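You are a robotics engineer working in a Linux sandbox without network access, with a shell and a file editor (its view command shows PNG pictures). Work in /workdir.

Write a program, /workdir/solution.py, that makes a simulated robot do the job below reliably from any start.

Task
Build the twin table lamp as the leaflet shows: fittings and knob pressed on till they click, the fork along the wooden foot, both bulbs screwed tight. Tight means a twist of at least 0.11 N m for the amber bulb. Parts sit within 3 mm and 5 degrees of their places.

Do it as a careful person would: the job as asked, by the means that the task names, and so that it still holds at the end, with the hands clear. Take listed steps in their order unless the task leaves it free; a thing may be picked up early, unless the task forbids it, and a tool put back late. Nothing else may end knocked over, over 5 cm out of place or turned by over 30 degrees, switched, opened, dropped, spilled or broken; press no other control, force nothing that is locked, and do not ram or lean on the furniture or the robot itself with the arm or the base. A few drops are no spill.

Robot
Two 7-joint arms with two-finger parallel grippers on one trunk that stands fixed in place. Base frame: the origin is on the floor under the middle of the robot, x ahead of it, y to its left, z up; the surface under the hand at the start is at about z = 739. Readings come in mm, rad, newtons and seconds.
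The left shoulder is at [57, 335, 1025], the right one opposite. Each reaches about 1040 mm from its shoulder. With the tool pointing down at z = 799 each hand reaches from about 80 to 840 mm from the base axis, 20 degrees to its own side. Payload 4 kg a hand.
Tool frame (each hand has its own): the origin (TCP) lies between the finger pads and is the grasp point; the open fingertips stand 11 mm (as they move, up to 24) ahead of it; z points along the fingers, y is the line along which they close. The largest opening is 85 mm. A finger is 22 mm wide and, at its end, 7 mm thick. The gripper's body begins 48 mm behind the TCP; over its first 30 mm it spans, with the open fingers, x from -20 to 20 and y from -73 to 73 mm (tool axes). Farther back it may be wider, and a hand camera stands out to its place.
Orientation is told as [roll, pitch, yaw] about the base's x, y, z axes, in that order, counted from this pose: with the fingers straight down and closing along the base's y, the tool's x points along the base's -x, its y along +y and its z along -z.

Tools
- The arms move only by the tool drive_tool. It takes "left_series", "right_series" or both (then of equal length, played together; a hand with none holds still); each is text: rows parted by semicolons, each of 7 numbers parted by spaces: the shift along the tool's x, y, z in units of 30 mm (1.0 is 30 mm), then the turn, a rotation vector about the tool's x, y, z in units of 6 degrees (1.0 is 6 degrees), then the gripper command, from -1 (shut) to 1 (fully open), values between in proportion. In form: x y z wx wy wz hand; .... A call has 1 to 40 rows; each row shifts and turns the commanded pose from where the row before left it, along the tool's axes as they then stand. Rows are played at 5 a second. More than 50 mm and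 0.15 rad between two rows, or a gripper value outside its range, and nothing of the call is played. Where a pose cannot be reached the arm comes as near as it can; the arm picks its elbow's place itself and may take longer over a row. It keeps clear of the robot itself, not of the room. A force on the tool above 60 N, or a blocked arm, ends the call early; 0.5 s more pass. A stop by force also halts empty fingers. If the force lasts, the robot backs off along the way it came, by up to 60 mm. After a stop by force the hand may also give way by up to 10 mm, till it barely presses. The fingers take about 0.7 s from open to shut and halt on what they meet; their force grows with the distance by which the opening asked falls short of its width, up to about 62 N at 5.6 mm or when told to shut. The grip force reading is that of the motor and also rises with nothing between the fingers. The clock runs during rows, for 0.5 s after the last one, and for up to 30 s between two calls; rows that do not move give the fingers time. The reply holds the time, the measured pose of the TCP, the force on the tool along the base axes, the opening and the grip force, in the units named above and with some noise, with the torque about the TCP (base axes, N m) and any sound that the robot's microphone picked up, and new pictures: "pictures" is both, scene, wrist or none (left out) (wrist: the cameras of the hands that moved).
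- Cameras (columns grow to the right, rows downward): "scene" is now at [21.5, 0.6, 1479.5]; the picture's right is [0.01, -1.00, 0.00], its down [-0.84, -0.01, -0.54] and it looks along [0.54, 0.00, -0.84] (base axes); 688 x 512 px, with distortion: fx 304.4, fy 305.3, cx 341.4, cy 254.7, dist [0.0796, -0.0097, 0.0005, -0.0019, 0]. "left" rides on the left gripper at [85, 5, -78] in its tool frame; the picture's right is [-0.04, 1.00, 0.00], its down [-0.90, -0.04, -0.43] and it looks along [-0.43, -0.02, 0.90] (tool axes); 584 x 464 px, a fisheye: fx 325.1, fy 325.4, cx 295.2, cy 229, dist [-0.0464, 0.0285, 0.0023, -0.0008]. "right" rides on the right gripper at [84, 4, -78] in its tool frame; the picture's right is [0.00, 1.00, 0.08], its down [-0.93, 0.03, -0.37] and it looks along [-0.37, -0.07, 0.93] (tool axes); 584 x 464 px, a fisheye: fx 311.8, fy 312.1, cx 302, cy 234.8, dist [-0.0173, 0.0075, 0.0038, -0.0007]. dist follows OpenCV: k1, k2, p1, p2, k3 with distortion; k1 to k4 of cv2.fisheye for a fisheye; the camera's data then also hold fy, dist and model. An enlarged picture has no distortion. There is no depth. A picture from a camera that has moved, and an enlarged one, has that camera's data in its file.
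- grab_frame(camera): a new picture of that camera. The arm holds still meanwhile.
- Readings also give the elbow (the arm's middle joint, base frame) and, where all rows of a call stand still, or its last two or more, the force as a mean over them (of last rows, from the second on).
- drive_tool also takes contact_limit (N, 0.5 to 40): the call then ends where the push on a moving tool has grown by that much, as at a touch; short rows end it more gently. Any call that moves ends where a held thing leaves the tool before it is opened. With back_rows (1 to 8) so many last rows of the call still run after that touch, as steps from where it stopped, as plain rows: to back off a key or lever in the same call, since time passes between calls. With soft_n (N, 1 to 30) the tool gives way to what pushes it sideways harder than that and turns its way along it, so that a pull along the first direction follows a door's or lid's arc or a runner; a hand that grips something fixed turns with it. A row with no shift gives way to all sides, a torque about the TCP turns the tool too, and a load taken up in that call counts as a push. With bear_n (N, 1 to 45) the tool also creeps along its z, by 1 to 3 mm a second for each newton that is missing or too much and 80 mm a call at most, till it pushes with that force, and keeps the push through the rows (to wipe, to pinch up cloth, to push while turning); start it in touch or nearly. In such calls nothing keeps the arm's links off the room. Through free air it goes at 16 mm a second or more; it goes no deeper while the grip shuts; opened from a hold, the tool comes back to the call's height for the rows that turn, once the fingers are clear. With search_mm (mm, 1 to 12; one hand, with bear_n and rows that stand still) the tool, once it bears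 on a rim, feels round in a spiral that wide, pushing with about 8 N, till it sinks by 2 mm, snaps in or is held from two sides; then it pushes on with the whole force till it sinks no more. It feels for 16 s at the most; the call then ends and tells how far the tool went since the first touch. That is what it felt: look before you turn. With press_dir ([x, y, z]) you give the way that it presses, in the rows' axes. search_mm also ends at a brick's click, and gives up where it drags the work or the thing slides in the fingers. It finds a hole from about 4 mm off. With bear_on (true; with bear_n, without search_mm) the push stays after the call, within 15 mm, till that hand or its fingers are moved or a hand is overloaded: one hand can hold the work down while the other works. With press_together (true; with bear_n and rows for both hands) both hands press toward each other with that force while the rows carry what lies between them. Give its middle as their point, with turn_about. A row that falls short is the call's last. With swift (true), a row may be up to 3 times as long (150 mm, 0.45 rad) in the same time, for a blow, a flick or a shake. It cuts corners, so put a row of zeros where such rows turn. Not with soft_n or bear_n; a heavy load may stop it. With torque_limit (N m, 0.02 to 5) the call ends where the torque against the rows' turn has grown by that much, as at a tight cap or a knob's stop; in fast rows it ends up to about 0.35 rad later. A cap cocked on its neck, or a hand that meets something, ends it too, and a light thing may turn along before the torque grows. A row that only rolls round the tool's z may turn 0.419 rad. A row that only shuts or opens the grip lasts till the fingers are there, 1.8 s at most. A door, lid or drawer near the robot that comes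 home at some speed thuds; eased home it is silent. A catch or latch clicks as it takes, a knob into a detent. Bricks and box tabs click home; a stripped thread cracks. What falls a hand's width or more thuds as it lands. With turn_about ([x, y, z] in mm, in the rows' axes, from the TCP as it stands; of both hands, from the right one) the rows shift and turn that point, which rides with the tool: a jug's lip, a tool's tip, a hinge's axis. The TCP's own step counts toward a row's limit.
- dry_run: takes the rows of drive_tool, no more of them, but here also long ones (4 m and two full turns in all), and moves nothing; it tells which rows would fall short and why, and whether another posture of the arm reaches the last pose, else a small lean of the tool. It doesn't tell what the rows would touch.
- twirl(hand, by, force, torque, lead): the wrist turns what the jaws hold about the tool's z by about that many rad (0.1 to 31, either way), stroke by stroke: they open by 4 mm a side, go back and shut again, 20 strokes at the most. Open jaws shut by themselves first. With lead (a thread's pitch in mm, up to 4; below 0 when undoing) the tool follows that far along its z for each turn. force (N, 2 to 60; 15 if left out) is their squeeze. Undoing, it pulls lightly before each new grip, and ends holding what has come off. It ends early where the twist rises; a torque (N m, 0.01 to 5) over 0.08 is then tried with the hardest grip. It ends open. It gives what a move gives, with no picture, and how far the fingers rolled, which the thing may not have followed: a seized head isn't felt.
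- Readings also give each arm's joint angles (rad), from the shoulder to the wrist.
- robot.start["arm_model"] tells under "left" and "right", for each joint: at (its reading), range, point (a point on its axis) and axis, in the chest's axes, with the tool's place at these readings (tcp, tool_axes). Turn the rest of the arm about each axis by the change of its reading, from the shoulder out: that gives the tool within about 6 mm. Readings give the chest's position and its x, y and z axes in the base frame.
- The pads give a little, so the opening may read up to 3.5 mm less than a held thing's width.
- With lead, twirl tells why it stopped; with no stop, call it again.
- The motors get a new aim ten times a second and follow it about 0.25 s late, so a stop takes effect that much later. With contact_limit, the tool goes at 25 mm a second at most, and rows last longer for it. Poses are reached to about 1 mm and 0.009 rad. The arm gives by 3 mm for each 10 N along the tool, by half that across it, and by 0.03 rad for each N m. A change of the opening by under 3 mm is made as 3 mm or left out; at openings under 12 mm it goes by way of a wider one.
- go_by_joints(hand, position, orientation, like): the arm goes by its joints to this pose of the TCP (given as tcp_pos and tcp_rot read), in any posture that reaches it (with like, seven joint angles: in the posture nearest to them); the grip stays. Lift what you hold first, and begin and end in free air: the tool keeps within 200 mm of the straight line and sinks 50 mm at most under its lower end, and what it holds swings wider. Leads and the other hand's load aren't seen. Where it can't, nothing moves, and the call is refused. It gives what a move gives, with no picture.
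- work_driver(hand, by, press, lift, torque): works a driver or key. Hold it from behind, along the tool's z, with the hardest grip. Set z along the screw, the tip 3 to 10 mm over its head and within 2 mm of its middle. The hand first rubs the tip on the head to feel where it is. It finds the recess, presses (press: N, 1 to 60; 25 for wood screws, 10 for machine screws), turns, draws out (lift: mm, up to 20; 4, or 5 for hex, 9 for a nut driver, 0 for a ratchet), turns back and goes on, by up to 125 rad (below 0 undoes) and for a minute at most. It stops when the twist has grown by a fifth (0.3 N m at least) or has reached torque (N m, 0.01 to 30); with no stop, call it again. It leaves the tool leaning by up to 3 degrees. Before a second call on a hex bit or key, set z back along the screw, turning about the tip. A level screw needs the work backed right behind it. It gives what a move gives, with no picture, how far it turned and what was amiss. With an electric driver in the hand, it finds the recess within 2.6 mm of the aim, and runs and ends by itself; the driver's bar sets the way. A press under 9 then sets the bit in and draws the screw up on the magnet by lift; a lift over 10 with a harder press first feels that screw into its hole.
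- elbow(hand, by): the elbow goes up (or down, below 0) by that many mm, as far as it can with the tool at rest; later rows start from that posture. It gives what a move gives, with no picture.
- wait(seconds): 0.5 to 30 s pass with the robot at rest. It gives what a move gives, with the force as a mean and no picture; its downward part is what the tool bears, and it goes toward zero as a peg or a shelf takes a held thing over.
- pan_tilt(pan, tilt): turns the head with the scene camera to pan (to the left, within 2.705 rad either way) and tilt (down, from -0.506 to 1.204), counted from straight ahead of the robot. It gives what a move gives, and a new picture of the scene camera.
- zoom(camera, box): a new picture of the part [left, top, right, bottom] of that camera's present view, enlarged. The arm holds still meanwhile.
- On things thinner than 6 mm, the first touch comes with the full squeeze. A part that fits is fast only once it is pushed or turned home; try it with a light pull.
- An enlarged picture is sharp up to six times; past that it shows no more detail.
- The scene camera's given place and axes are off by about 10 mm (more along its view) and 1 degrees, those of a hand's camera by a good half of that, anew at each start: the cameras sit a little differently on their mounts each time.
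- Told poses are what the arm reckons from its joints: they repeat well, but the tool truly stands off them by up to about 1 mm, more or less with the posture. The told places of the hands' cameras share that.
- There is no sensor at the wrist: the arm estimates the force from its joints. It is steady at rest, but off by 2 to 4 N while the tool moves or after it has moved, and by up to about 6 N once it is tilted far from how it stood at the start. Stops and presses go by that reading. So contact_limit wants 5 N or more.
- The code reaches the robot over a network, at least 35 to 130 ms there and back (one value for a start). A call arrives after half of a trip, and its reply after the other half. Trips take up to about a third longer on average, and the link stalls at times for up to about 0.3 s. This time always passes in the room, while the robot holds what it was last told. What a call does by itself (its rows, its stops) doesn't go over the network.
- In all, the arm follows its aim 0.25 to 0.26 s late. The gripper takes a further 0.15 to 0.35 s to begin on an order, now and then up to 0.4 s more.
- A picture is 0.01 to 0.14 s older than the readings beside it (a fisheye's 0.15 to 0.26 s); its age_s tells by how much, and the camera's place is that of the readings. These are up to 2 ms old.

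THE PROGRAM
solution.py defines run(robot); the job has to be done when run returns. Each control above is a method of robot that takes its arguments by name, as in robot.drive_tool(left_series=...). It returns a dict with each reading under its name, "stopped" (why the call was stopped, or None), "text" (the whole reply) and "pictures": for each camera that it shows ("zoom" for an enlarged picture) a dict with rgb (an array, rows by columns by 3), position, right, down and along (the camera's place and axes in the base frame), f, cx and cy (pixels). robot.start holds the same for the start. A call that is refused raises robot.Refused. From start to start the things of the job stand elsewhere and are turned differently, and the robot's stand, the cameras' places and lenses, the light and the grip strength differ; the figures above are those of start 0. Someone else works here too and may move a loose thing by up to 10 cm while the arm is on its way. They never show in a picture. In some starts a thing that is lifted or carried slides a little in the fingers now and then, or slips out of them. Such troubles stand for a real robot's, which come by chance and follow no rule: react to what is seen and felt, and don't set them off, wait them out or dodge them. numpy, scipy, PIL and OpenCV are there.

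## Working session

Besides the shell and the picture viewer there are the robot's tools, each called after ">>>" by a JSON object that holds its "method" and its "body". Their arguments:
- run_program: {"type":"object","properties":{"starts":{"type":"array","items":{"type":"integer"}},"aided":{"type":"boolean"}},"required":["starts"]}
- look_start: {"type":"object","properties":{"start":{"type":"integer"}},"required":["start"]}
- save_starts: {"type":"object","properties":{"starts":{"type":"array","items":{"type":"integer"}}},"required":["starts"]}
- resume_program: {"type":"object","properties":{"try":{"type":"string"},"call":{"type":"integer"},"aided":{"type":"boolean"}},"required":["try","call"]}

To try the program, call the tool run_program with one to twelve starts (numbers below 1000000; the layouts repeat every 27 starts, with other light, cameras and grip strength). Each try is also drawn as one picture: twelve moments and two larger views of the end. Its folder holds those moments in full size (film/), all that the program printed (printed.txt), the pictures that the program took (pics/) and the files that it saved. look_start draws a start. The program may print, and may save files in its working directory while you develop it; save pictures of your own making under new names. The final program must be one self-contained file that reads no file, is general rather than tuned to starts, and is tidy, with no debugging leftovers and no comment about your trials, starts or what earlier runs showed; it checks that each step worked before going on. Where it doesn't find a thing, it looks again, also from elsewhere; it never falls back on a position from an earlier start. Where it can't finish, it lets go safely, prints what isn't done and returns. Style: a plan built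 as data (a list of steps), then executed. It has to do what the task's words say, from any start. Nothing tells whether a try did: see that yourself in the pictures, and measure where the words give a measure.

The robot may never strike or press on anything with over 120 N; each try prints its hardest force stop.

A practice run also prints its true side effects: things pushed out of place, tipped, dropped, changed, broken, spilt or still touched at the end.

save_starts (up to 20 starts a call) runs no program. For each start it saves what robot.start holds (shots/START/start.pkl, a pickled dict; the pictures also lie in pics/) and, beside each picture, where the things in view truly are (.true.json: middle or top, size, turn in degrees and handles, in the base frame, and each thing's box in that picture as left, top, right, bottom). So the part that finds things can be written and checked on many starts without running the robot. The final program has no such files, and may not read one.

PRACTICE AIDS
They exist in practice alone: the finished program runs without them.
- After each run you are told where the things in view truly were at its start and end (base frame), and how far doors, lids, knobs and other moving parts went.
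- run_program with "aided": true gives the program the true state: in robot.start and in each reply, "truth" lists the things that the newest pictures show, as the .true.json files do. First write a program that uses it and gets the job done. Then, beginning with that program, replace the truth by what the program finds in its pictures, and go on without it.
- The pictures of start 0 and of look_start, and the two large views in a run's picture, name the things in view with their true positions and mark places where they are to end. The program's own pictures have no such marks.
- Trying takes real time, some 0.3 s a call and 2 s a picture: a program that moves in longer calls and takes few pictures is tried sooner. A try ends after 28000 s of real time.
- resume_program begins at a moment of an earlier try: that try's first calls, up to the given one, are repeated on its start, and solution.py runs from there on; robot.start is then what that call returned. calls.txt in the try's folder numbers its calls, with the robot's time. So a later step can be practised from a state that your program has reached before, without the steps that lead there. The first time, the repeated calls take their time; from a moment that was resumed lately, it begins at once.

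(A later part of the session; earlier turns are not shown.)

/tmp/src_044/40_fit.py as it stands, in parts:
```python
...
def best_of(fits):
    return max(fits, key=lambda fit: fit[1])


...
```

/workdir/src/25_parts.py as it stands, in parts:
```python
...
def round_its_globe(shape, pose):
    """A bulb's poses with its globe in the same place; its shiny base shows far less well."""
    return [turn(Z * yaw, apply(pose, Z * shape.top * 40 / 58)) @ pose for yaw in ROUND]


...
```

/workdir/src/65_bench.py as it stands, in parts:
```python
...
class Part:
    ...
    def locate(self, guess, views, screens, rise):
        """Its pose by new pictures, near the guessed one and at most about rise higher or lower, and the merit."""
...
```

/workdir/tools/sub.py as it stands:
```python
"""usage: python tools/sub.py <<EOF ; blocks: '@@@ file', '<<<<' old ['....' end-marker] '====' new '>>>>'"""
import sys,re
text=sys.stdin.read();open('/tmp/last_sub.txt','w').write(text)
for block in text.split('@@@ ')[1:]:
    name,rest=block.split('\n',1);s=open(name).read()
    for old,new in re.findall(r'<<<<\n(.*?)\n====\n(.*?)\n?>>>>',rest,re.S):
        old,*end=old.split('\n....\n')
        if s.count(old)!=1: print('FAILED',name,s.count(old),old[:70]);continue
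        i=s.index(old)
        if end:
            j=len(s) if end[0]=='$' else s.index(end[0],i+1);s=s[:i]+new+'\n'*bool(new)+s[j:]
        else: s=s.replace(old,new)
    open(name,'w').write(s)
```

```bash
cd /workdir && wc -l src/*.py && cat src/65_bench.py
```

```text
    19 src/00_head.py
    30 src/05_plan.py
    81 src/10_geometry.py
   202 src/20_solids.py
    67 src/25_parts.py
   130 src/30_view.py
   125 src/40_fit.py
   122 src/45_search.py
    68 src/47_calibrate.py
    50 src/50_hand.py
   233 src/60_robot.py
   264 src/65_bench.py
   270 src/70_planner.py
   590 src/80_builder.py
  2251 total
# ---------------------------------------------------------------- what is known of the table

HANDY = np.array([440, 0])  # where both arms reach best
STRAY = 112.0               # how far someone else may have moved a thing


def depths(layers):
    """How many cells deep each cell lies in a region, which is given as a stack of masks."""
    levels = np.arange(len(layers), dtype=np.float32)[:, None, None]
    flat = np.minimum([cv2.distanceTransform(np.uint8(layer), cv2.DIST_L2, 0) for layer in layers], 1000) ** 2
    squares = np.dstack([(flat + (levels - level) ** 2).min(0) for level in levels])
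    return np.maximum(np.sqrt(squares) - 0.5, 0)


@dataclass(eq=False)
class Part:
    kind: str
    shape: Shape
    pose: np.ndarray

    @property
    def middle(self):
        return apply(self.pose, self.shape.middle)

    @property
    def tilt(self):
        return np.degrees(angle(self.pose[:3, 2], Z))

    @property
    def has_heading(self):
        """Whether a turn about the vertical changes its looks."""
        return self.kind in ("foot", "fork") or 5 < self.tilt < 175

    def locate(self, guess, views, screens, rise):
        """Its pose by new pictures, near the guessed one and at most about rise higher or lower, and the merit."""
        guesses = swivelled(self.shape, guess, Z, (0, -0.1, 0.1) if self.has_heading else (0,))
        rays = [unit(self.middle - view.eye) for view in views]
        if len(rays) == 1 and rays[0][2] > -0.2:  # seen from the side, its height shows but its distance does not
            axes = turn(Z * heading(rays[0]))
            moves = freedom(0.3, 4, 4, 0, 0, 0, axes=axes)
            return locate(self.shape, guesses, views, moves, screens, plane=axes[:3, 1:3].T)
        moves = freedom(4, 4, rise, 0, 0, 0.2 * self.has_heading)
        fit = locate(self.shape, guesses, views, moves, screens)
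        if self.kind == "bulb" and self.has_heading:
            return best_of([fit, locate(self.shape, round_its_globe(self.shape, fit[0]), views, moves, screens, 1.4)])
        return fit


class Bench:
    """The lamp as far as it is built, the loose parts, and a map of everything else."""

    def __init__(self, foot, scale):
        self.table, self.scale = foot[2, 3], scale
        self.shapes = {kind: shape.scaled(scale) for kind, shape in SHAPES.items()}
        self.lamp = {"foot": Part("foot", self.shapes["foot"], foot)}
        self.loose = []
        self.clutter = self.corner = None

    def things(self, *without):
        return [(part.shape, part.pose) for part in [*self.lamp.values(), *self.loose] if part not in without]

    def seat(self, step, owner=None):
        """Where the step's part belongs, given the pose of the part that takes it."""
        return (self.lamp[step.onto].pose if owner is None else owner) @ shift(np.array(step.seat) * self.scale)

    def fitted(self, step):
        """The step's part as it stands in the lamp, or as it will before it is quite home."""
        return self.lamp.get(step.name) or Part(step.kind, self.shapes[step.kind], shift(Z * 8) @ self.seat(step))

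    def in_seat(self, step, seat, views):
        """The pose of a part that stands in the seat, home or not, and the merit of that."""
        yaws = spaced(-0.35, 0.35, 0.07) if step.kind == "fork" else [0]
        guesses = [shift(Z * rise) @ seat @ turn(Z * yaw) for rise in spaced(0, min(step.depth, 20), 4) for yaw in yaws]
        moves = freedom(1, 1, 3, 0.05, 0.05, 0.1 * (step.kind == "fork"))
        pose, merit = locate(self.shapes[step.kind], guesses, views, moves, self.things(self.lamp.get(step.name)), 3)
        if step.kind != "shade":  # only a shade has the room to stand askew
            pose = shift([*seat[:2, 3], pose[2, 3]]) @ turn(Z * heading(pose[:3, 0]))
        return pose, merit

    def twist(self, pose):
        """By how much a fork in this pose is turned out of the foot's line."""
        return wrap(heading(pose[:3, 0]) - heading(self.lamp["foot"].pose[:3, 0]), np.pi)

    @property
    def lamp_points(self):
        return np.vstack([apply(part.pose, part.shape.skin(7)[0]) for part in self.lamp.values()])

    def lamp_gap(self, point):
        """How far a point lies from the lamp, as seen from above."""
        return length((self.lamp_points - point)[:, :2]).min()

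    @property
    def riders(self):
        """The loose parts that lie on the lamp."""
        return [part for part in self.loose
                if self.lamp_gap(part.middle) < 8 and part.shape.lowest(part.pose) > self.table + 20]

    @property
    def crown(self):
        """The fork and all that it carries."""
        return [part for name, part in self.lamp.items() if name not in ("foot", "knob", "stem")]

    def follow(self, parts, pivots, views, screens=()):
        """Finds how a group of parts has turned about one of the pivots; returns the merit."""
        anchor = parts[0].pose
        group = joined((part.shape, inverse(anchor) @ part.pose) for part in parts)
        guesses = [turn(Z * by, pivot.middle) @ anchor for pivot in pivots for by in spaced(-0.6, 0.6, 0.06)]
        pose, merit = locate(group, guesses, views, freedom(3, 3, 0, 0, 0, 0.1), screens, span=9)
        if merit > CREDIBLE:
            self.move(parts, pose @ inverse(anchor))
        return merit

    def follow_lamp(self, views):
        """Finds how fork and foot have turned about the stem or a holder; tells whether they were found."""
        if not self.crown:
            return self.follow(list(self.lamp.values()), [self.lamp["foot"]], views) > CREDIBLE
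        crown, stem = self.crown, self.lamp["stem"]
        base = [part for part in self.lamp.values() if part not in crown]
        merit = self.follow(crown, [stem, *(part for part in crown if part.kind == "holder")], views)
        self.move(base, shift((self.lamp["fork"].pose - stem.pose)[:3, 3] * [1, 1, 0]))
        return min(merit, self.follow(base, [stem], views, self.things(*base))) > CREDIBLE

    def fit_foot(self, guess, views):
        foot = self.lamp["foot"]
        screens = [(shape, guess @ inverse(foot.pose) @ at) for shape, at in self.things(foot, *self.loose)]
        return foot.locate(guess, views, screens, 0)

    def spot_foot(self, view):
        """The foot's pose by one picture from afar, where it was or up to a hand's width away, and the merit."""
        foot = self.lamp["foot"]
        fits = [self.fit_foot(foot.pose, [view])]
        if fits[0][1] < 0.68:
            shifts = grid(*[spaced(-STRAY, STRAY, 4)] * 2, [0])
            poses = swivelled(foot.shape, foot.pose, Z, spaced(-0.24, 0.24, 0.08))
            guess, _ = best_of(best_shift(foot.shape, pose, [view], shifts, 3) for pose in poses)
            fits.append(self.fit_foot(guess, [view]))
        pose, merit = best_of(fits)
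        return pose, merit * (in_sight(apply(pose, foot.shape.skin(15)[0]), view, ()).mean() > 0.4)

    def find_lamp(self, volume):
        """Looks for the lamp where it was, and else all over the table."""
        foot = self.lamp["foot"]

        def fit(guess):
            return self.fit_foot(guess, volume.views_of(apply(guess, 48 * Z)))

        pose, merit = fit(foot.pose)
        found = volume.find("foot", foot.shape, [])[0] if merit < 0.5 else None
        if found is not None:
            guesses = swivelled(foot.shape, shift(Z * (self.table - found[2, 3])) @ found, Z, (0, np.pi))
            pose, merit = best_of([(pose, merit), *map(fit, guesses)])
        if merit < CREDIBLE:
            raise Trouble("the foot is not to be seen")
        self.move_lamp(pose @ inverse(foot.pose))
        if self.crown:
            self.follow(self.crown, [self.lamp["stem"]], volume.views_of(self.lamp["fork"].middle))

    @staticmethod
    def move(parts, motion):
        for part in parts:
            part.pose = motion @ part.pose

    def move_lamp(self, motion):
        self.move([*self.lamp.values(), *self.riders], motion)

    def update(self, volume, step):
        """Takes stock anew; the step is the one that is under way."""
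        self.find_lamp(volume)
        if step.onto:
            seat = self.seat(step)
            pose, merit = self.in_seat(step, seat, volume.views_of(apply(seat, self.shapes[step.kind].middle)))
            self.lamp.pop(step.name, None)
            if merit > CREDIBLE:
                self.lamp[step.name] = Part(step.kind, self.shapes[step.kind], pose)
        self.find_loose(volume)
        self.map_clutter(volume)

    def find_loose(self, volume):
        self.loose = []
        wanted = [step.kind for step in PLAN if step.onto and step.name not in self.lamp]
        for kind in sorted(wanted, key=list(REST_TILTS).index):
            shape = self.shapes[kind]
            pose, merit = volume.find(kind, shape, self.things())
            if merit > CREDIBLE:
                above = shape.lowest(pose) - self.table
                self.loose.append(Part(kind, shape, shift(-Z * above * (above < 5)) @ pose))

    def map_clutter(self, volume):
        """Maps how far each place is from whatever is no part of the lamp."""
        heights, self.corner = volume.heights(), volume.corner
        for part in [*self.lamp.values(), *self.loose]:
            cells = np.round((apply(part.pose, part.shape.skin(3)[0]) - self.corner)[:, 1::-1] / Volume.CELL)
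            outside = cv2.fillConvexPoly(np.ones(heights.shape, np.uint8), cv2.convexHull(cells.astype(np.int32)), 0)
            ground = max(part.shape.lowest(part.pose) - self.table - 2, 0)
            margin = 45 if ground > 5 and part in self.loose and part.kind != "fork" else 8
            under = ndimage.distance_transform_edt(outside) * Volume.CELL < margin
            heights[under] = np.minimum(heights[under], ground)
        free = (np.arange(64)[:, None, None] + 0.5) * Volume.CELL > np.minimum(heights, 285)
        self.clutter = (depths(free) - depths(~free)) * Volume.CELL

    def clutter_distance(self, points):
        return ndimage.map_coordinates(self.clutter, ((points - self.corner) / Volume.CELL).T, order=1, mode="nearest")

    def room(self, points, *without):
        """How far the points lie from the clutter and from all parts but the given ones."""
        return np.min([self.clutter_distance(points),
                       *(shape.distance(apply(inverse(pose), points)) for shape, pose in self.things(*without))], 0)

    def crowds(self, part, within):
        """Whether the lamp stands that near to a part on the table."""
        return self.lamp_gap(part.middle) < within and part not in self.riders

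    @property
    def homeward(self):
        """The slide that would take the lamp to where both arms reach best."""
        return np.array([*HANDY - self.lamp["foot"].middle[:2], 0])

    def better_stand(self, crowded):
        """The first straight slide on the lamp's way toward the robot and away from the crowded parts, or None."""
        steps, points = spaced(-200, 200, 10), self.lamp_points[::3]
        slides, moving = grid(steps, steps, [0]), [*self.lamp.values(), *self.riders]
        room = np.array([self.room(points + slide, *moving).min() for slide in slides])
        free = room > min(room[length(slides).argmin()] - 1, 7)
        gaps = [min([110, *(length((points + slide - part.middle)[:, :2]).min() for part in crowded)])
                for slide in slides]
        worth = np.where(free, gaps - length(slides - self.homeward) / 3, -np.inf)
        for _ in steps:
            worth[free] = np.maximum(worth, ndimage.maximum_filter(worth.reshape(len(steps), -1), 3).ravel() - 1)[free]
        straight = [(slide, value) for slide, value in zip(slides, worth) if length(slide) < 65
                    and all(free[length(slides - share * slide).argmin()] for share in spaced(0, 1, 0.15))]
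        best = best_of(straight)[0]
        return best if best.any() else None

    def free_spots(self, part):
        """Roomy places on the table within easy reach of both arms, best first."""
        spots = grid(spaced(320, 620, 15), spaced(-300, 300, 15), [self.table + 10])
        room = self.room(spots, part)
        worth = np.minimum(room - part.shape.radius, 80) - length(spots[:, :2] - HANDY) / 8
        worth[room < part.shape.radius + 10] = -np.inf
        for _ in range(3):
            if np.isfinite(worth.max()):
                best = spots[worth.argmax()]
                worth[length(spots - best) < 120] = -np.inf
                yield best

    def at_rest(self, part, pose):
        """The pose on the table into which the part settles from the given one."""
        tilt = angle(pose[:3, 2], Z)
        rest = min(np.radians(table_tilts(part.kind)), key=lambda rest: abs(rest - tilt))
        pose = turn(unit(swing(Z, pose[:3, 2])) * (rest - tilt), apply(pose, part.shape.middle)) @ pose
        return shift(Z * (self.table - part.shape.lowest(pose))) @ pose

    def resting_poses(self, part):
        """Sets of poses in which the part could be put down, best first: upright, or else lying across the table."""
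        spots, any_way = list(self.free_spots(part)), ROUND[::2]
        across = [yaw for yaw in ROUND if abs(np.sin(yaw)) < 0.3]
        for tilt in table_tilts(part.kind):
            for yaws in (across, any_way) if 90 <= tilt < 180 else (any_way,):
                turns = [turn(Z * yaw) @ turn(X * np.radians(way)) for yaw in yaws for way in {tilt, -tilt}]
                aloft = shift(Z * 5 * (part.kind == "stem" and tilt > 0))  # the fingers are wider than a lying stem
                yield [aloft @ self.at_rest(part, shift(spot) @ turned @ shift(-part.shape.middle))
                       for spot in spots for turned in turns]
```

```bash
cd /workdir && cat exp/q.py && cat src/45_search.py
```

```text
__name__='x';exec(open('/workdir/exp/det3.py').read())
hd=lambda p:round(np.degrees(heading(p[:3,2])))
if sys.argv[1]=='a':
  for w in range(8):
    B,vol=survey('048_start26',w);S=B.shapes['bulb'];t=time.time()
    p,m=vol.find('bulb',S,B.things(*[p for p in B.loose if p.kind=='bulb' and p.middle[1]<-250]))
    print(w,apply(p,S.middle),hd(p),round(m,2),round(time.time()-t),flush=True)
else:
  for run in ['048_start26']+[r[5:] for r in sorted(glob.glob('runs/04[248]*')+glob.glob('runs/03[45]*')) if '048_start26' not in r]:
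    run='runs/'+run
    if not os.path.exists(run+'/fits.pkl'): continue
    sc,F=pickle.load(open(run+'/fits.pkl','rb'));S=SHAPES['bulb'].scaled(sc);o=[]
    for who,kind,ns,g,pose,m in F:
        if who=='sight' and kind=='bulb':
            d=pickle.load(open(f'{run}/v{ns[0]:03d}.pkl','rb'));L=Lens();L.fix,L.table_tint=d['fix'],d['tint']
            v=load(f'{run}/v{ns[0]:03d}',L,[(finger_shape(round(d['gap'])),d['tool'])]);t=time.time()
            p,mm=Part('bulb',S,g).locate(g,[v],[],0.3)
            if '26' in run or abs(hd(p)-hd(pose))>3 or mm<0.6: o.append(f'{hd(pose)}/{m:.2f}->{hd(p)}/{mm:.2f}')
    if o: print(run,*o,round(time.time()-t,1))
# ---------------------------------------------------------------- searching the table

def overlaps(shape, pose, things):
    """Whether much of the shape, its underside apart, lies in or on one of the (shape, pose) things."""
    points, normals, _ = shape.skin(5)
    points = apply(pose, points[normals @ pose[2, :3] > -0.9])
    return any(other.encloses(apply(inverse(at), points), 2).mean() > 0.3 for other, at in things
               if length(apply(at, other.middle) - points.mean(0)) < other.radius + shape.radius)


def by_its_bore(kind, shape, pose, views):
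    """The pose of a knob or cap that stands on an end: it is upside down if a dark bore shows on top."""
    middle, bore = apply(pose, shape.middle), BORES[kind] * shape.top / SHAPES[kind].top
    rims = np.array([middle + Z * shape.middle[2] + radius * ring(ROUND) for radius in (bore + 1.7, bore - 1.7)])
    darker = np.median([np.subtract(*sample(view.tint, view.project(rims))[..., 2]) for view in views])
    return shift(middle) @ turn(X * np.pi * (darker > 0.3)) @ shift(-shape.middle)


class Volume:
    """What wide pictures from many sides show of the space over the table, on a raster."""
    CELL, COUNT = 5.0, (181, 281, 32)

    def __init__(self, views, table):
        self.views, self.table = views, table
        self.corner = np.array([200, -700, table + self.CELL / 2])
        self.seen = self.gather(np.float32(view.clear) for view in views)
        self.shares = {}

    def gather(self, images):
        total = np.zeros(self.COUNT, np.float32)
        for view, image in zip(self.views, images):
            camera = np.array([[view.f, 0, view.centre[0]], [0, view.f, view.centre[1]], Z]) @ inverse(view.pose)[:3]
            for level in range(self.COUNT[2]):
                plane = frame(Y * self.CELL, X * self.CELL, Z, self.corner + Z * self.CELL * level)[:, [0, 1, 3]]
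                total[..., level] += cv2.warpPerspective(image, camera @ plane, self.COUNT[1::-1],
                                                         flags=cv2.INTER_LINEAR | cv2.WARP_INVERSE_MAP)
        return total

    def share(self, colour):
        """For each cell, the share of the pictures that show this colour there."""
        if colour not in self.shares:
            self.shares[colour] = self.gather(view.likeness(colour) for view in self.views) / (self.seen + 0.5)
        return self.shares[colour]

    @cached_property
    def solid(self):
        """The cells through which hardly any picture shows the table, as far as they stand on it."""
        return np.cumprod(self.share("table") * (self.seen + 0.5) < 0.6 + 0.08 * self.seen, 2).astype(bool)

    @cached_property
    def backdrop(self):
        """Where the table ends or something as large as a leaflet covers it."""
        return ndimage.maximum_filter(ndimage.minimum_filter(self.solid[..., 0], 33), 35)

    def heights(self):
        """How high things stand over each cell of the table. Tape is left out, and the leaflets lean back."""
        heights = self.solid.sum(2) * self.CELL
        heights = np.where(heights > 35, heights, ndimage.grey_opening(heights, 4))
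        return np.where(self.backdrop, np.cumsum(self.backdrop, 0) * self.CELL * 1.6, heights)

    def hunches(self, shape, turns, screens):
        """Poses, turned in one of the given ways, at which the shape's colours fill it and end at its sides."""
        points, normals, colours = (values[::len(values) // 150 + 1] for values in shape.skin(5))
        outer = (((points - shape.middle) * normals).sum(1) > 0) & (shape.distance(points + 8 * normals) > 6)
        names, numbers, counts = np.unique(colours, return_inverse=True, return_counts=True)
        shares = np.pad([self.share(name) for name in names], [(0, 0)] + [(25, 25)] * 3, "edge")
        strides = np.array(shares.strides) // shares.itemsize
        filled = ndimage.uniform_filter(self.share(names[counts.argmax()]), (int(shape.radius / 8),) * 2 + (1,))
        cells = np.argwhere((filled > 0.35) & ~self.backdrop[..., None])
        rise = (cells[:, 2] + 0.5) * self.CELL + shape.lowest(turns[0] @ shift(-shape.middle))
        cells = cells[(rise > -4) & (rise < 40)]
        for other, pose in screens:
            local = apply(inverse(pose), self.corner + cells * self.CELL)
            taken = length(local - other.middle) < other.radius + 4
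            taken[taken] = other.encloses(local[taken], 4)
            cells = cells[~taken]
        scores, places = np.zeros((len(cells), len(turns)), np.float32), cells @ strides[1:]
        for column, turned in zip(scores.T, turns):
            for depth, weight, used in ((-2, 1.5, slice(None)), (8, -1, outer & (abs(normals @ turned[2, :3]) < 0.7))):
                steps = np.round(apply(turned, points - shape.middle + depth * normals) / self.CELL).astype(int)
                offsets = (np.column_stack([numbers, steps + 25]) @ strides)[used]
                column += weight * sum(shares.ravel()[offset:].take(places) for offset in offsets) / len(offsets)
        for _ in range(5 if len(turns) > 1 else 10):
            if scores.size and scores.max() > 0.4:
                best = scores.max(1).argmax()
                for way in np.argsort(-scores[best])[:4]:
                    yield shift(self.corner + cells[best] * self.CELL) @ turns[way] @ shift(-shape.middle)
                scores[length((cells - cells[best])[:, :2]) * self.CELL < 0.8 * shape.radius] = 0

    def views_of(self, point, screens=()):
        """The nearest pictures that show the point."""
        views = [view for view in self.views if in_sight(point[None], view, screens)[0]]
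        return sorted(views, key=lambda view: length(view.eye - point))[:8]

    def find(self, kind, shape, screens):
        """The pose of one more part of this kind, and how well the pictures bear it out."""
        guesses = [pose for tilt in REST_TILTS[kind] for pose in self.hunches(shape, rest_turns(kind, tilt), screens)]
        fit = self.best_fit(kind, shape, guesses, screens)
        if kind == "bulb" and fit[1]:
            return best_of([fit, self.best_fit(kind, shape, round_its_globe(shape, fit[0])[1::2], screens)])
        return fit

    def best_fit(self, kind, shape, guesses, screens):
        """The best pose near one of the guesses, or None, and its merit."""
        rough = []
        for pose in guesses:
            views = self.views_of(apply(pose, shape.middle), screens)
            if len(views) > 1 and not overlaps(shape, pose, screens):
                rough.append((*best_shift(shape, pose, views, grid(*[spaced(-4, 4, 2)] * 3), 1.5), views))
        fits, reaches = [(None, 0.0)], (shape.radius / 20, 2, 1.5, 1.2)
        for pose, _, views in sorted(rough, key=lambda fit: -fit[1])[:6]:
            pose, support = refine(shape, pose, views, freedom(3, 3, 3, 0, 0, 0.2), screens, reaches)
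            aloft = kind != "fork" and abs(shape.lowest(pose) - self.table) > 4
            odd = int(aloft) + (kind not in BORES and pose[2, 2] < -0.9)
            merit = support * np.sqrt(colour_match(shape, pose, views, screens)) * 0.85 ** odd
            if kind in BORES and abs(pose[2, 2]) > 0.9:
                pose = by_its_bore(kind, shape, pose, views)
            if not overlaps(shape, pose, screens):
                fits.append((pose, merit))
        return best_of(fits)
```

```bash
cd /workdir && python tools/sub.py <<'EOF'
@@@ src/65_bench.py
<<<<
        fit = locate(self.shape, guesses, views, moves, screens)
        if self.kind == "bulb" and self.has_heading:
            return best_of([fit, locate(self.shape, round_its_globe(self.shape, fit[0]), views, moves, screens, 1.4)])
        return fit
====
        pose, merit = locate(self.shape, guesses, views, moves, screens)
        if self.kind == "bulb" and self.has_heading and merit < 0.6:  # its base may point another way
            other = locate(self.shape, round_its_globe(self.shape, pose), views, moves, screens, 1.4)
            if other[1] > merit + 0.14:
                return other
        return pose, merit
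>>>>
EOF
sh tools/build.sh dbg; OMP_NUM_THREADS=1 timeout 550 python exp/q.py b
```

```text
runs/048_start26 127/0.74->127/0.74 128/0.77->128/0.77 -89/0.71->-89/0.71 -89/0.74->-89/0.74 108/0.43->-90/0.82 106/0.45->-90/0.71 -89/0.72->-89/0.72 -89/0.74->-89/0.74 95/0.43->-86/0.70 89/0.47->-89/0.72 62/0.54->-89/0.73 68/0.54->-97/0.72 94/0.44->-88/0.70 94/0.42->-89/0.76 -89/0.70->-89/0.70 -89/0.73->-89/0.73 0.1
runs/035_start192 13/0.51->-4/0.71 7/0.57->-4/0.79 0.1
runs/042_start71 -154/0.52->-154/0.52 173/0.58->173/0.58 176/0.54->176/0.54 0.2
```

```bash
cd /workdir && cat src/70_planner.py src/05_plan.py src/25_parts.py src/50_hand.py
```

```text
# ---------------------------------------------------------------- choosing grips and ways

@dataclass(frozen=True)
class Grip:
    """A zone on a part's axis where the fingers can pinch it."""
    width: float
    floor: float             # the fingertips reach down to this height on the part
    heights: tuple           # the pinch point lies between these
    skews: tuple = (0, 0.1)  # how far the closing line must and may point along the axis
    across: bool = False     # the fingers must close along the part's y
    spare: float = 12.0      # how much wider than the part the fingers open
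    aside: tuple = (0, 0)    # how far the zone stands off the part's axis, along its x and y
    cost: float = 0.0


GRIPS = {
    "foot": [Grip(27.5, 39, (47, 52), aside=(0, 12))],
    "knob": [Grip(28, 4.5, (9, 16))],
    "stem": [Grip(19.8, 56, (60, 75)), Grip(19.8, 22, (33, 38), cost=3)],
    "fork": [Grip(27.5, 24, (30, 44), across=True), Grip(20, 50.5, (57, 62), cost=5), Grip(27.5, 0, (7, 7), cost=5)],
    "cap": [Grip(27, 4, (8, 15))],
    "holder": [Grip(28, 28, (36, 45)), Grip(20, 0, (1, 1), cost=3)],
    "bulb": [Grip(36, 40, (40, 40), (0, 0.5)), Grip(36, 40, (40, 40), (0, 0.72), spare=8, cost=6),
             *(Grip(57, 27, (27, 27), (0.955, 1), spare=9, aside=(x, -5), cost=7 + abs(x) / 3) for x in (-5, 0, 5))],
    "shade": [Grip(56, 48, (50, 66))],
}
BRIM = Grip(56, 0, (15, 15), spare=18)  # where a holder is steadied, well below the hand that turns its bulb
NECK = 28.0                             # the height on a bulb down to which the turning fingers reach
PAD_DEPTH, PAD_HALF_WIDTH = 8.5, 11.0   # the pinch point lies this far from a pad's end and from its sides
LIFT, HOVER = 32.0, 62.0


@dataclass(eq=False)
class Hold:
    part: Part
    held: np.ndarray  # the part's pose in the tool frame
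    width: float
    spare: float = 12.0

    @property
    def opening(self):
        return round(self.width + self.spare)

    def tool(self, pose):
        """The tool's pose that puts the part at this pose."""
        return pose @ inverse(self.held)

    def locate(self, tool, view):
        """The part's pose between the fingers, and the merit; it counts as having slid only if that fits far better."""
        kind, shape, thought, closing = self.part.kind, self.part.shape, tool @ self.held, tool[:3, 1]
        pinch, sideways = apply(tool, Z * (fingertip(self.width) - PAD_DEPTH)), np.cross(closing, thought[:3, 2])
        plane = [unit(np.cross(apply(thought, shape.middle) - view.eye, closing)), 0.4 * closing]
        swivel = 0.2 * (kind == "fork")
        moves = freedom(1.5, 1, 1.5, 0.01, 0.04, swivel / 6, axes=tool)
        guesses = swivelled(shape, thought, thought[:3, 2], spaced(-swivel, swivel, 0.05))
        pose, merit = locate(shape, guesses, [view], moves, span=4, plane=plane)
        for tilt, gain in [(0, 0)] if kind == "cap" else [(0.16, 0.06), (0.72, 0.1)]:  # a cap's outline shows no tilt
            if merit < 0.57:
                roll = min(tilt, 0.24) * (kind == "bulb")
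                guesses = [shift(-Z * sunk) @ turn(closing * by + sideways * aside, pinch) @ thought
                           for sunk, by, aside in grid([0, 6], spaced(-tilt, tilt, 0.08), spaced(-roll, roll, 0.16))]
                slid = locate(shape, guesses, [view], 2 * moves, span=8, plane=plane)
                pose, merit = slid if slid[1] > merit + gain else (pose, merit)
        return pose, merit


@dataclass
class Way:
    """How an arm takes a part up, and where it can then put it."""
    cost: float
    arm: Arm
    hold: Hold
    pick: np.ndarray
    place: np.ndarray = None


def by_cost(ways):
    return sorted((way for way in ways if np.isfinite(way.cost)), key=lambda way: way.cost)


def backed(tool, by):
    return tool @ shift(-Z * by)


def hover(arm, tool):
    """The pose from which the tool comes in, and to which it goes back."""
    return arm.raised(backed(tool, HOVER), backed(tool, HOVER)[2, 3])


class Planner:
    """Weighs poses and paths against the arms' reach and the things on the table."""

    def __init__(self, rig, bench):
        self.rig, self.bench = rig, bench
        self.missed = []  # tool poses at which taking or putting down went wrong

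    def clearances(self, arm, cloud, poses, without):
        """How near points that ride on the tool come to the table, the clutter, the other hand and each part."""
        points = np.vstack([apply(pose, cloud) for pose in poses])
        gaps = [points[:, 2].min() - self.bench.table, self.bench.clutter_distance(points).min()]
        hands = [(PALM, other.pose) for other in self.rig.arms if other is not arm]
        for shape, pose in hands + self.bench.things(without):
            near = points[length(points - apply(pose, shape.middle)) < shape.radius + 30]
            gaps.append(shape.distance(apply(inverse(pose), near)).min() if len(near) else 30)
        return np.array(gaps)

    def cost(self, arm, hold, tool, lift):
        """How bad it is to close or open the fingers at this pose, with the part going straight up or down by lift."""
        poses = [tool, backed(tool, LIFT), shift(Z * lift) @ tool, hover(arm, tool)]
        strain = max(arm.strain(pose) for pose in poses)
        if np.isinf(strain):
            return strain
        table, *gaps = self.clearances(arm, hand_points(hold.opening), poses, hold.part)
        if min(table, *gaps[1:]) < 0:  # clutter only adds to the cost: the map shows it larger than it is
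            return np.inf
        misses = sum(3 * (abs(tool - pose)[:3, :3].max() < 0.3) + 3 * (abs(tool[:3, 1] @ pose[:3, 1]) > 0.8)
                     for pose in self.missed if length((tool - pose)[:3, 3]) < 25)
        crowding = sum((max(0, 15 - gap) / 10) ** 2 + 2 * max(0, 4 - gap) + 20 * (gap < 0) for gap in gaps)
        return strain + misses + crowding

    def holds(self, part, grips, leans):
        """All ways in which fingers that close level can pinch the part, as (cost, hold, tool pose)."""
        scale, axis, ground = self.bench.scale, part.pose[:3, 2], part.shape.lowest(part.pose)
        for grip, yaw, lean in itertools.product(grips, ROUND, np.radians(leans)):
            closing = ring(np.array(heading(part.pose[:3, 0]) + yaw))
            skew = abs(closing @ axis)
            if not grip.skews[0] <= skew <= grip.skews[1] or grip.across and abs(closing @ part.pose[:3, 1]) < 0.99:
                continue
            ahead = apply(turn(closing * lean), -Z)
            side = np.cross(closing, ahead)
            height = grip.floor * scale - PAD_DEPTH * (ahead @ axis) + PAD_HALF_WIDTH * abs(side @ axis)
            pinch = apply(part.pose, scale * np.array([*grip.aside, np.clip(height / scale, *grip.heights)]))
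            pinch[2] = max(pinch[2], ground + 3 + PAD_DEPTH * np.cos(lean) + PAD_HALF_WIDTH * abs(np.sin(lean)))
            tool = backed(frame(side, closing, ahead, pinch), fingertip(grip.width * scale) - PAD_DEPTH)
            pose = part.pose if part.has_heading else part.pose @ turn(Z * yaw * np.sign(axis[2]))
            yield grip.cost + abs(lean) + 2 * lean ** 2 + 3 * skew, \
                Hold(part, inverse(tool) @ pose, grip.width * scale, grip.spare), tool

    def picks(self, part, grips=(), leans=np.arange(-60, 61, 7.5), lift=LIFT):
        """Ways of taking hold of the part, best first; the leans of the tool are in degrees."""
        ways = []
        for cost, hold, tool in self.holds(part, grips or GRIPS[part.kind], leans):
            if part.shape.distance(apply(inverse(hold.held), hand_points(hold.opening))).min() > 0.8:
                ways += [Way(cost + self.cost(arm, hold, tool, lift), arm, hold, tool) for arm in self.rig.arms]
        return by_cost(ways)

    def from_above(self, part, height, width, leans=(0,)):
        """Ways of bringing the fingertips down to a height on the part's axis, best first."""
        ways = []
        for arm, yaw, lean in itertools.product(self.rig.arms, ROUND, leans):
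            tool = tool_pose(part.pose[:3, 3] + Z * height, yaw, lean * np.cross(unit(part.middle - arm.shoulder), Z))
            tool = backed(tool, fingertip(width))
            hold = Hold(part, inverse(tool) @ part.pose, width)
            ways.append(Way(10 * lean + self.cost(arm, hold, tool, 0), arm, hold, tool))
        return by_cost(ways)

    def first_feasible(self, ways):
        """The first of the ways that the robot can follow, with no lift between pick and place; or None."""
        for way in ways[:30]:
            there = self.route(way.arm, way.arm.pose, hover(way.arm, way.pick), None)
            onward = [] if way.place is None else [way.place, hover(way.arm, way.place)]
            if there and way.arm.can_follow([*there, way.pick, *onward]):
                return way
        return None

    def pressing(self, step, leans=(0,)):
        """How the shut fingertips can bear on the step's part, or None."""
        part = self.bench.fitted(step)
        return self.first_feasible(self.from_above(part, part.shape.top, 0, leans))

    def turning(self, step):
        """How one hand can steady the holder from the side, camera down, while the other turns the bulb; or None."""
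        turns = self.from_above(self.bench.fitted(step), NECK * self.bench.scale, 40)
        pinches = [way for way in self.picks(self.bench.lamp[step.onto], [BRIM], (-70, 70)) if way.pick[2, 0] < 0]
        pairs = [(self.first_feasible([way for way in pinches if way.arm is arm]),
                  self.first_feasible([way for way in turns if way.arm is not arm])) for arm in self.rig.arms]
        return min(filter(all, pairs), key=lambda pair: pair[0].cost + pair[1].cost, default=None)

    def slides(self, by):
        """Ways of taking the lamp by its middle and sliding it, best first: the lower the grip, the better."""
        ways = [way for part in self.bench.lamp.values() if part.kind in ("foot", "stem", "fork", "cap")
                for way in self.picks(part, leans=np.arange(-70, 71, 10), lift=0)]
        self.bench.move_lamp(shift(by))
        for way in ways:
            way.place = shift(by) @ way.pick
            way.cost += self.cost(way.arm, way.hold, way.place, 0) + (way.pick[2, 3] - self.bench.table) / 6
        self.bench.move_lamp(shift(-by))
        return by_cost(ways)

    def placings(self, way, goals, lift, most_lean):
        """The way, carried on to each of the part's goal poses that suits it, best first."""
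        arm, hold, ways = way.arm, way.hold, []
        end_on = max(0, 0.9 - angle(apply(inverse(hold.held), arm.mount[:3, 3]) - hold.part.shape.middle, Z))
        for tool in map(hold.tool, goals):
            lean = angle(tool[:3, 2], -Z)
            if lean < most_lean:
                cost = 2 * lean + 2 * lean ** 2 + end_on * (10 if hold.part.kind == "bulb" else 1)
                ways.append(Way(way.cost + cost + self.cost(arm, hold, tool, lift), arm, hold, way.pick, tool))
        return by_cost(ways)

    def transfer(self, picks, goals, lift, most_lean):
        """The best way from one of the picks to one of the goals that the robot can follow, or None."""
        ways = []
        for pick in picks:
            if len(ways) > 8 and pick.cost > ways[8].cost:
                break
            ways = by_cost(ways + self.placings(pick, goals, lift, most_lean)[:2])
        for way in ways[:20]:
            arm, lifted, above = way.arm, shift(Z * LIFT) @ way.pick, shift(Z * lift) @ way.place
            there = self.route(arm, arm.pose, hover(arm, way.pick), None)
            onward = there and self.route(arm, lifted, above, way.hold)
            if onward and arm.can_follow([*there, way.pick, lifted, *onward, way.place]):
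                return way
        return None

    def detour(self, picks):
        """The best way of bringing one of the parts to a better place on the table, given their picks; or None."""
        ways = [(self.transfer(picks[part], goals, LIFT, 1.2), rank)
                for part in picks for rank, goals in enumerate(self.bench.resting_poses(part))]
        return best_of([(None, -np.inf), *((way, -way.cost - 15 * rank) for way, rank in ways if way)])[0]

    def cloud(self, hold):
        """Points on the hand and on what it holds."""
        if hold is None:
            return hand_points(WIDEST)
        return np.vstack([hand_points(round(hold.width)), apply(hold.held, hold.part.shape.skin(5)[0])])

    def is_roomy(self, arm, pose):
        return self.clearances(arm, self.cloud(None), [pose], None).min() > 25

    def is_near_lamp(self, arm, pose):
        """Whether the lamp, if it is moved, can be in the way of the hand at this pose."""
        points, foot = apply(pose, self.cloud(arm.hold)), self.bench.lamp["foot"]
        low = points[points[:, 2] < self.bench.lamp_points[:, 2].max() + 10]
        return bool((length((low - foot.middle)[:, :2]) < foot.shape.radius + STRAY).any())

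    def route(self, arm, start, end, hold, least_margin=6):
        """Waypoints from start to end, over the loose things and if possible over the lamp; None if there are none."""
        cloud, load = self.cloud(hold), hold and hold.part
        at_ends = self.clearances(arm, cloud, [start, end], load)
        floors = self.bench.table + np.arange(115, 330, 35)
        over_lamp = max(self.bench.lamp_points[:, 2].max() + 26, floors[0])
        for margin, floor in itertools.product(sorted({20, 6, least_margin})[::-1], (over_lamp, *floors)):
            up, down = (arm.climb(pose, floor - apply(pose, cloud)[:, 2].min()) for pose in (start, end))
            corners = up + down[::-1]
            poses = arm.path([start, *corners, end], 15, 0.12)
            if margin > 6 and np.isinf(sum(map(arm.strain, corners))) or not all(map(arm.reaches, poses[2:])):
                continue
            if (self.clearances(arm, cloud, poses, load) > np.minimum(at_ends - 3, margin)).all():
                return [*corners, end]
        return None

    def vantage(self, arm, above, mouth):
        """A pose near the given one from which the camera sees the mouth of a seat past the held part."""
        hold, rim = arm.hold, mouth + 14 * ring(ROUND)
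        options = []
        for share, aside, rise in itertools.product((0.25, 0.5, 0.75, 1), (-45, 0, 45), (0, 20, 50, 90)):
            pose = shift(share * (mouth - (above @ arm.mount)[:3, 3]) * [1, 1, 0]) @ above @ shift(Y * aside)
            pose = arm.raised(pose, pose[2, 3] + rise)
            camera = pose @ arm.mount
            ray, back = mouth - camera[:3, 3], inverse(pose @ hold.held)
            line = arm.line(above, pose, 10, 1)
            if (np.isfinite(arm.strain(pose)) and angle(ray, camera[:3, 2]) < 0.5 and length(ray) > 100
                    and self.clearances(arm, self.cloud(hold), line, hold.part).min() > 6):
                hidden = hold.part.shape.hides(apply(back, rim), apply(back, camera[:3, 3])).mean()
                options.append((pose, -2 * hidden - angle(ray, -Z) - abs(rise - 20) / 200 - abs(aside) / 300))
        ranked = (pose for pose, _ in sorted(options, key=lambda option: -option[1]))
        return next((pose for pose in ranked if self.route(arm, arm.pose, pose, hold)), above)


# ---------------------------------------------------------------- the plan

@dataclass(frozen=True)
class Step:
    action: str         # the method of Builder that does the step
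    name: str           # the part's name in the lamp; its last word is the part's kind
    onto: str = ""      # the part that takes it
    seat: tuple = ()    # where its bottom ends, in that part's frame
    depth: float = 0.0  # how far it goes down from the mouth of its seat

    @property
    def kind(self):
        return self.name.split()[-1]


PLAN = [
    Step("press_on", "knob", "foot", (58, -28, 35.3), 11.7),
    Step("press_on", "stem", "foot", (0, 12, 37), 20),
    Step("press_on", "fork", "stem", (0, 0, 60), 20),
    Step("press_on", "cap", "fork", (0, 0, 50), 11),
    Step("press_on", "first holder", "fork", (62, 0, 54.3), 13.7),
    Step("press_on", "second holder", "fork", (-62, 0, 54.3), 13.7),
    Step("screw_in", "first bulb", "first holder", (0, 0, 32), 16),
    Step("screw_in", "second bulb", "second holder", (0, 0, 32), 16),
    Step("set_on", "first shade", "first holder", (0, 0, 17), 73),
    Step("set_on", "second shade", "second holder", (0, 0, 17), 73),
    Step("straighten", "fork"),
]


# ---------------------------------------------------------------- the kit, at its drawn size

def arc(radius, height, first, last, count):
    return [(max(radius * np.cos(a), 0).round(6), height + radius * np.sin(a))
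            for a in np.radians(np.linspace(first, last, count))]


def fork_arm(side):
    outward = shift([0, 0, 34.5]) @ turn(Y * side * np.pi / 2)
    bend = [shift([side * (48 + 14 * np.sin(a)), 0, 48.5 - 14 * np.cos(a)]) @ turn(Y * side * (np.pi / 2 - a))
            for a in np.radians([15, 45, 75])]
    return [rod("pale", 13.6, 0, 26, outward, rims=(2,)),
            rod("pale", 10, 24, 40, outward, rims=()),
            rod("pale", 13.6, 38, 48, outward, rims=(1,)),
            *(rod("pale", 13.3, -6.5, 6.5, at, rims=()) for at in bend),
            Lathe("pale", [(0, 48), (13.7, 48), (13.7, 68), (11.2, 68), (10.2, 67), (10.2, 54), (0, 54)], (2, 4),
                  shift([side * 62, 0, 0]))]


SHAPES = {
    "foot": Shape(
        Box("brown", (179.4, 109.4, 30), shift([0, 0, 18.6]), 3),
        rod("pale", 26, 34, 37, shift([0, 12, 0])),
        tube("pale", 10.15, 13.75, 37, 57, shift([0, 12, 0]), rims=(2, 3)),
        rod("brass", 16, 33, 34.2, shift([58, -28, 0]), rims=(2,)),
        rod("brass", 3, 33, 47, shift([58, -28, 0]), rims=())),
    "knob": Shape(Lathe("black", [(0, 13), (3.2, 13), (3.2, 0), (14, 0), (14, 17), (12.5, 18.5), (0, 18.5)],
                        (2, 3, 4))),
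    "stem": Shape(Lathe("pale", [(7.85, 0), (8.9, 0), (9.95, 1), (9.95, 79), (8.9, 80), (7.85, 80)], (0, 2, 3, 5))),
    "fork": Shape(
        Lathe("pale", [(0, 20), (10.2, 20), (10.2, 0), (13.75, 0), (13.75, 49), (0, 49)], (2, 3, 4)),
        rod("pale", 10, 49, 61), *fork_arm(1), *fork_arm(-1)),
    "cap": Shape(Lathe("red", [(0, 12), (10.2, 12), (10.2, 0), (13.5, 0), (13.5, 16.5), (10.5, 19.6), (0, 20.5)],
                       (2, 3))),
    "holder": Shape(Lathe("black", [(0, 0), (9, 0), (10, 1), (10, 14), (28, 14), (28, 17), (25, 17), (25, 22), (23, 25),
                                    (14, 25), (14, 48), (8.4, 48), (7.3, 47), (7.3, 32), (0, 32)],
                          (2, 4, 5, 7, 8, 10, 11))),
    "bulb": Shape(
        Lathe("pale", [(0, 0), (3, 0), (6.6, 4), (6.6, 16), (0, 16)]),
        Lathe("pale", [(0, 16), (7, 16), (9, 18), (13.5, 27), (0, 27)], (1, 3)),
        Lathe("amber", [(0, 27), (13.5, 27), *arc(18, 40, -30, 90, 33)])),
    "shade": Shape(tube("pale", 25.5, 28, 0, 70)),
}

BORES = {"knob": 3.2, "cap": 10.2}  # the radius of the hole in their underside

# The tilts, in degrees about its own x axis, at which each part can come to rest.
REST_TILTS = {"foot": (0,), "fork": (0, 90, 180), "shade": (0, 90), "holder": (0, 36, 114, 180), "bulb": (0, 74),
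              "stem": (0, 90), "cap": (0, 90, 180), "knob": (0, 90, 180)}


def rest_turns(kind, tilt):
    """The ways in which a part can be turned when it rests at that tilt."""
    yaws = np.radians(np.arange(0, 360, 10)) if tilt % 180 or kind in ("foot", "fork") else [0]
    return [turn(Z * yaw) @ turn(X * np.radians(tilt)) for yaw in yaws]


def round_its_globe(shape, pose):
    """A bulb's poses with its globe in the same place; its shiny base shows far less well."""
    return [turn(Z * yaw, apply(pose, Z * shape.top * 40 / 58)) @ pose for yaw in ROUND]


def table_tilts(kind):
    """The tilts at which a part can be put on the bare table."""
    return [tilt for tilt in REST_TILTS[kind] if tilt or kind != "bulb"]


# ---------------------------------------------------------------- the hand's shape

WIDEST = 85.0


def fingertip(gap):
    """How far the fingertips stand ahead of the TCP: each finger swings on a 57.5 mm link."""
    return np.sqrt(57.5 ** 2 - (gap / 2 - 5.7) ** 2) - 33.5


def link(side, start, end, width, thickness):
    """A bar of the finger linkage between two (y, z) points of the tool frame."""
    start, end = (np.array([0, side * y, z]) for y, z in (start, end))
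    return Box("black", (width, thickness, length(end - start) + thickness),
               shift((start + end) / 2) @ turn(swing(Z, end - start)), thickness / 2.01)


@lru_cache(maxsize=None)
def finger_shape(gap):
    y, z = gap / 2, fingertip(gap)
    crank = np.arcsin(36.8 / 57.5) - np.arcsin((y - 5.7) / 57.5) - 0.117
    knuckle = (30.6 + 31.7 * np.cos(crank), -83.5 + 31.7 * np.sin(crank))
    return Shape(*(solid for side in (-1, 1) for solid in (
        Box("black", (22, 7.5, 38), shift([0, side * (y + 3.75), z - 19])),
        Box("black", (16, 8, 38), shift([0, side * (y + 10), z - 24]), 2),
        link(side, (y + 7.5, z - 44), (y + 25.5, z - 51), 20, 12),
        link(side, (y + 7.5, z - 44.5), (13.2, -77.5), 39, 12),
        link(side, (y + 25.5, z - 51), knuckle, 27, 12),
        link(side, (30.6, -83.5), knuckle, 22, 14))))


PALM = Shape(
    Box("black", (30, 46, 30), shift([0, 0, -63]), 3),
    Box("black", (40, 76, 40), shift([0, 0, -85]), 5),
    rod("black", 39, -150, -98),
    Box("black", (36, 36, 36), shift([88, 0, -94]) @ turn(Y * -0.44), 3),
    Box("black", (50, 16, 26), shift([58, 0, -113]), 3),
    Box("black", (26, 36, 44), shift([-42, 0, -101]), 3),
    Box("pale", (50, 96, 40), shift([58, 0, -153]), 5),
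    rod("pale", 44, -260, -150),
    rod("pale", 65, -370, -260))


@lru_cache(maxsize=None)
def hand_points(gap):
    """Points all over the hand; the palm and wrist are taken a little larger than they are."""
    points, normals, _ = PALM.skin(14)
    return np.vstack([finger_shape(gap).skin(9)[0], points + 4 * normals])
```

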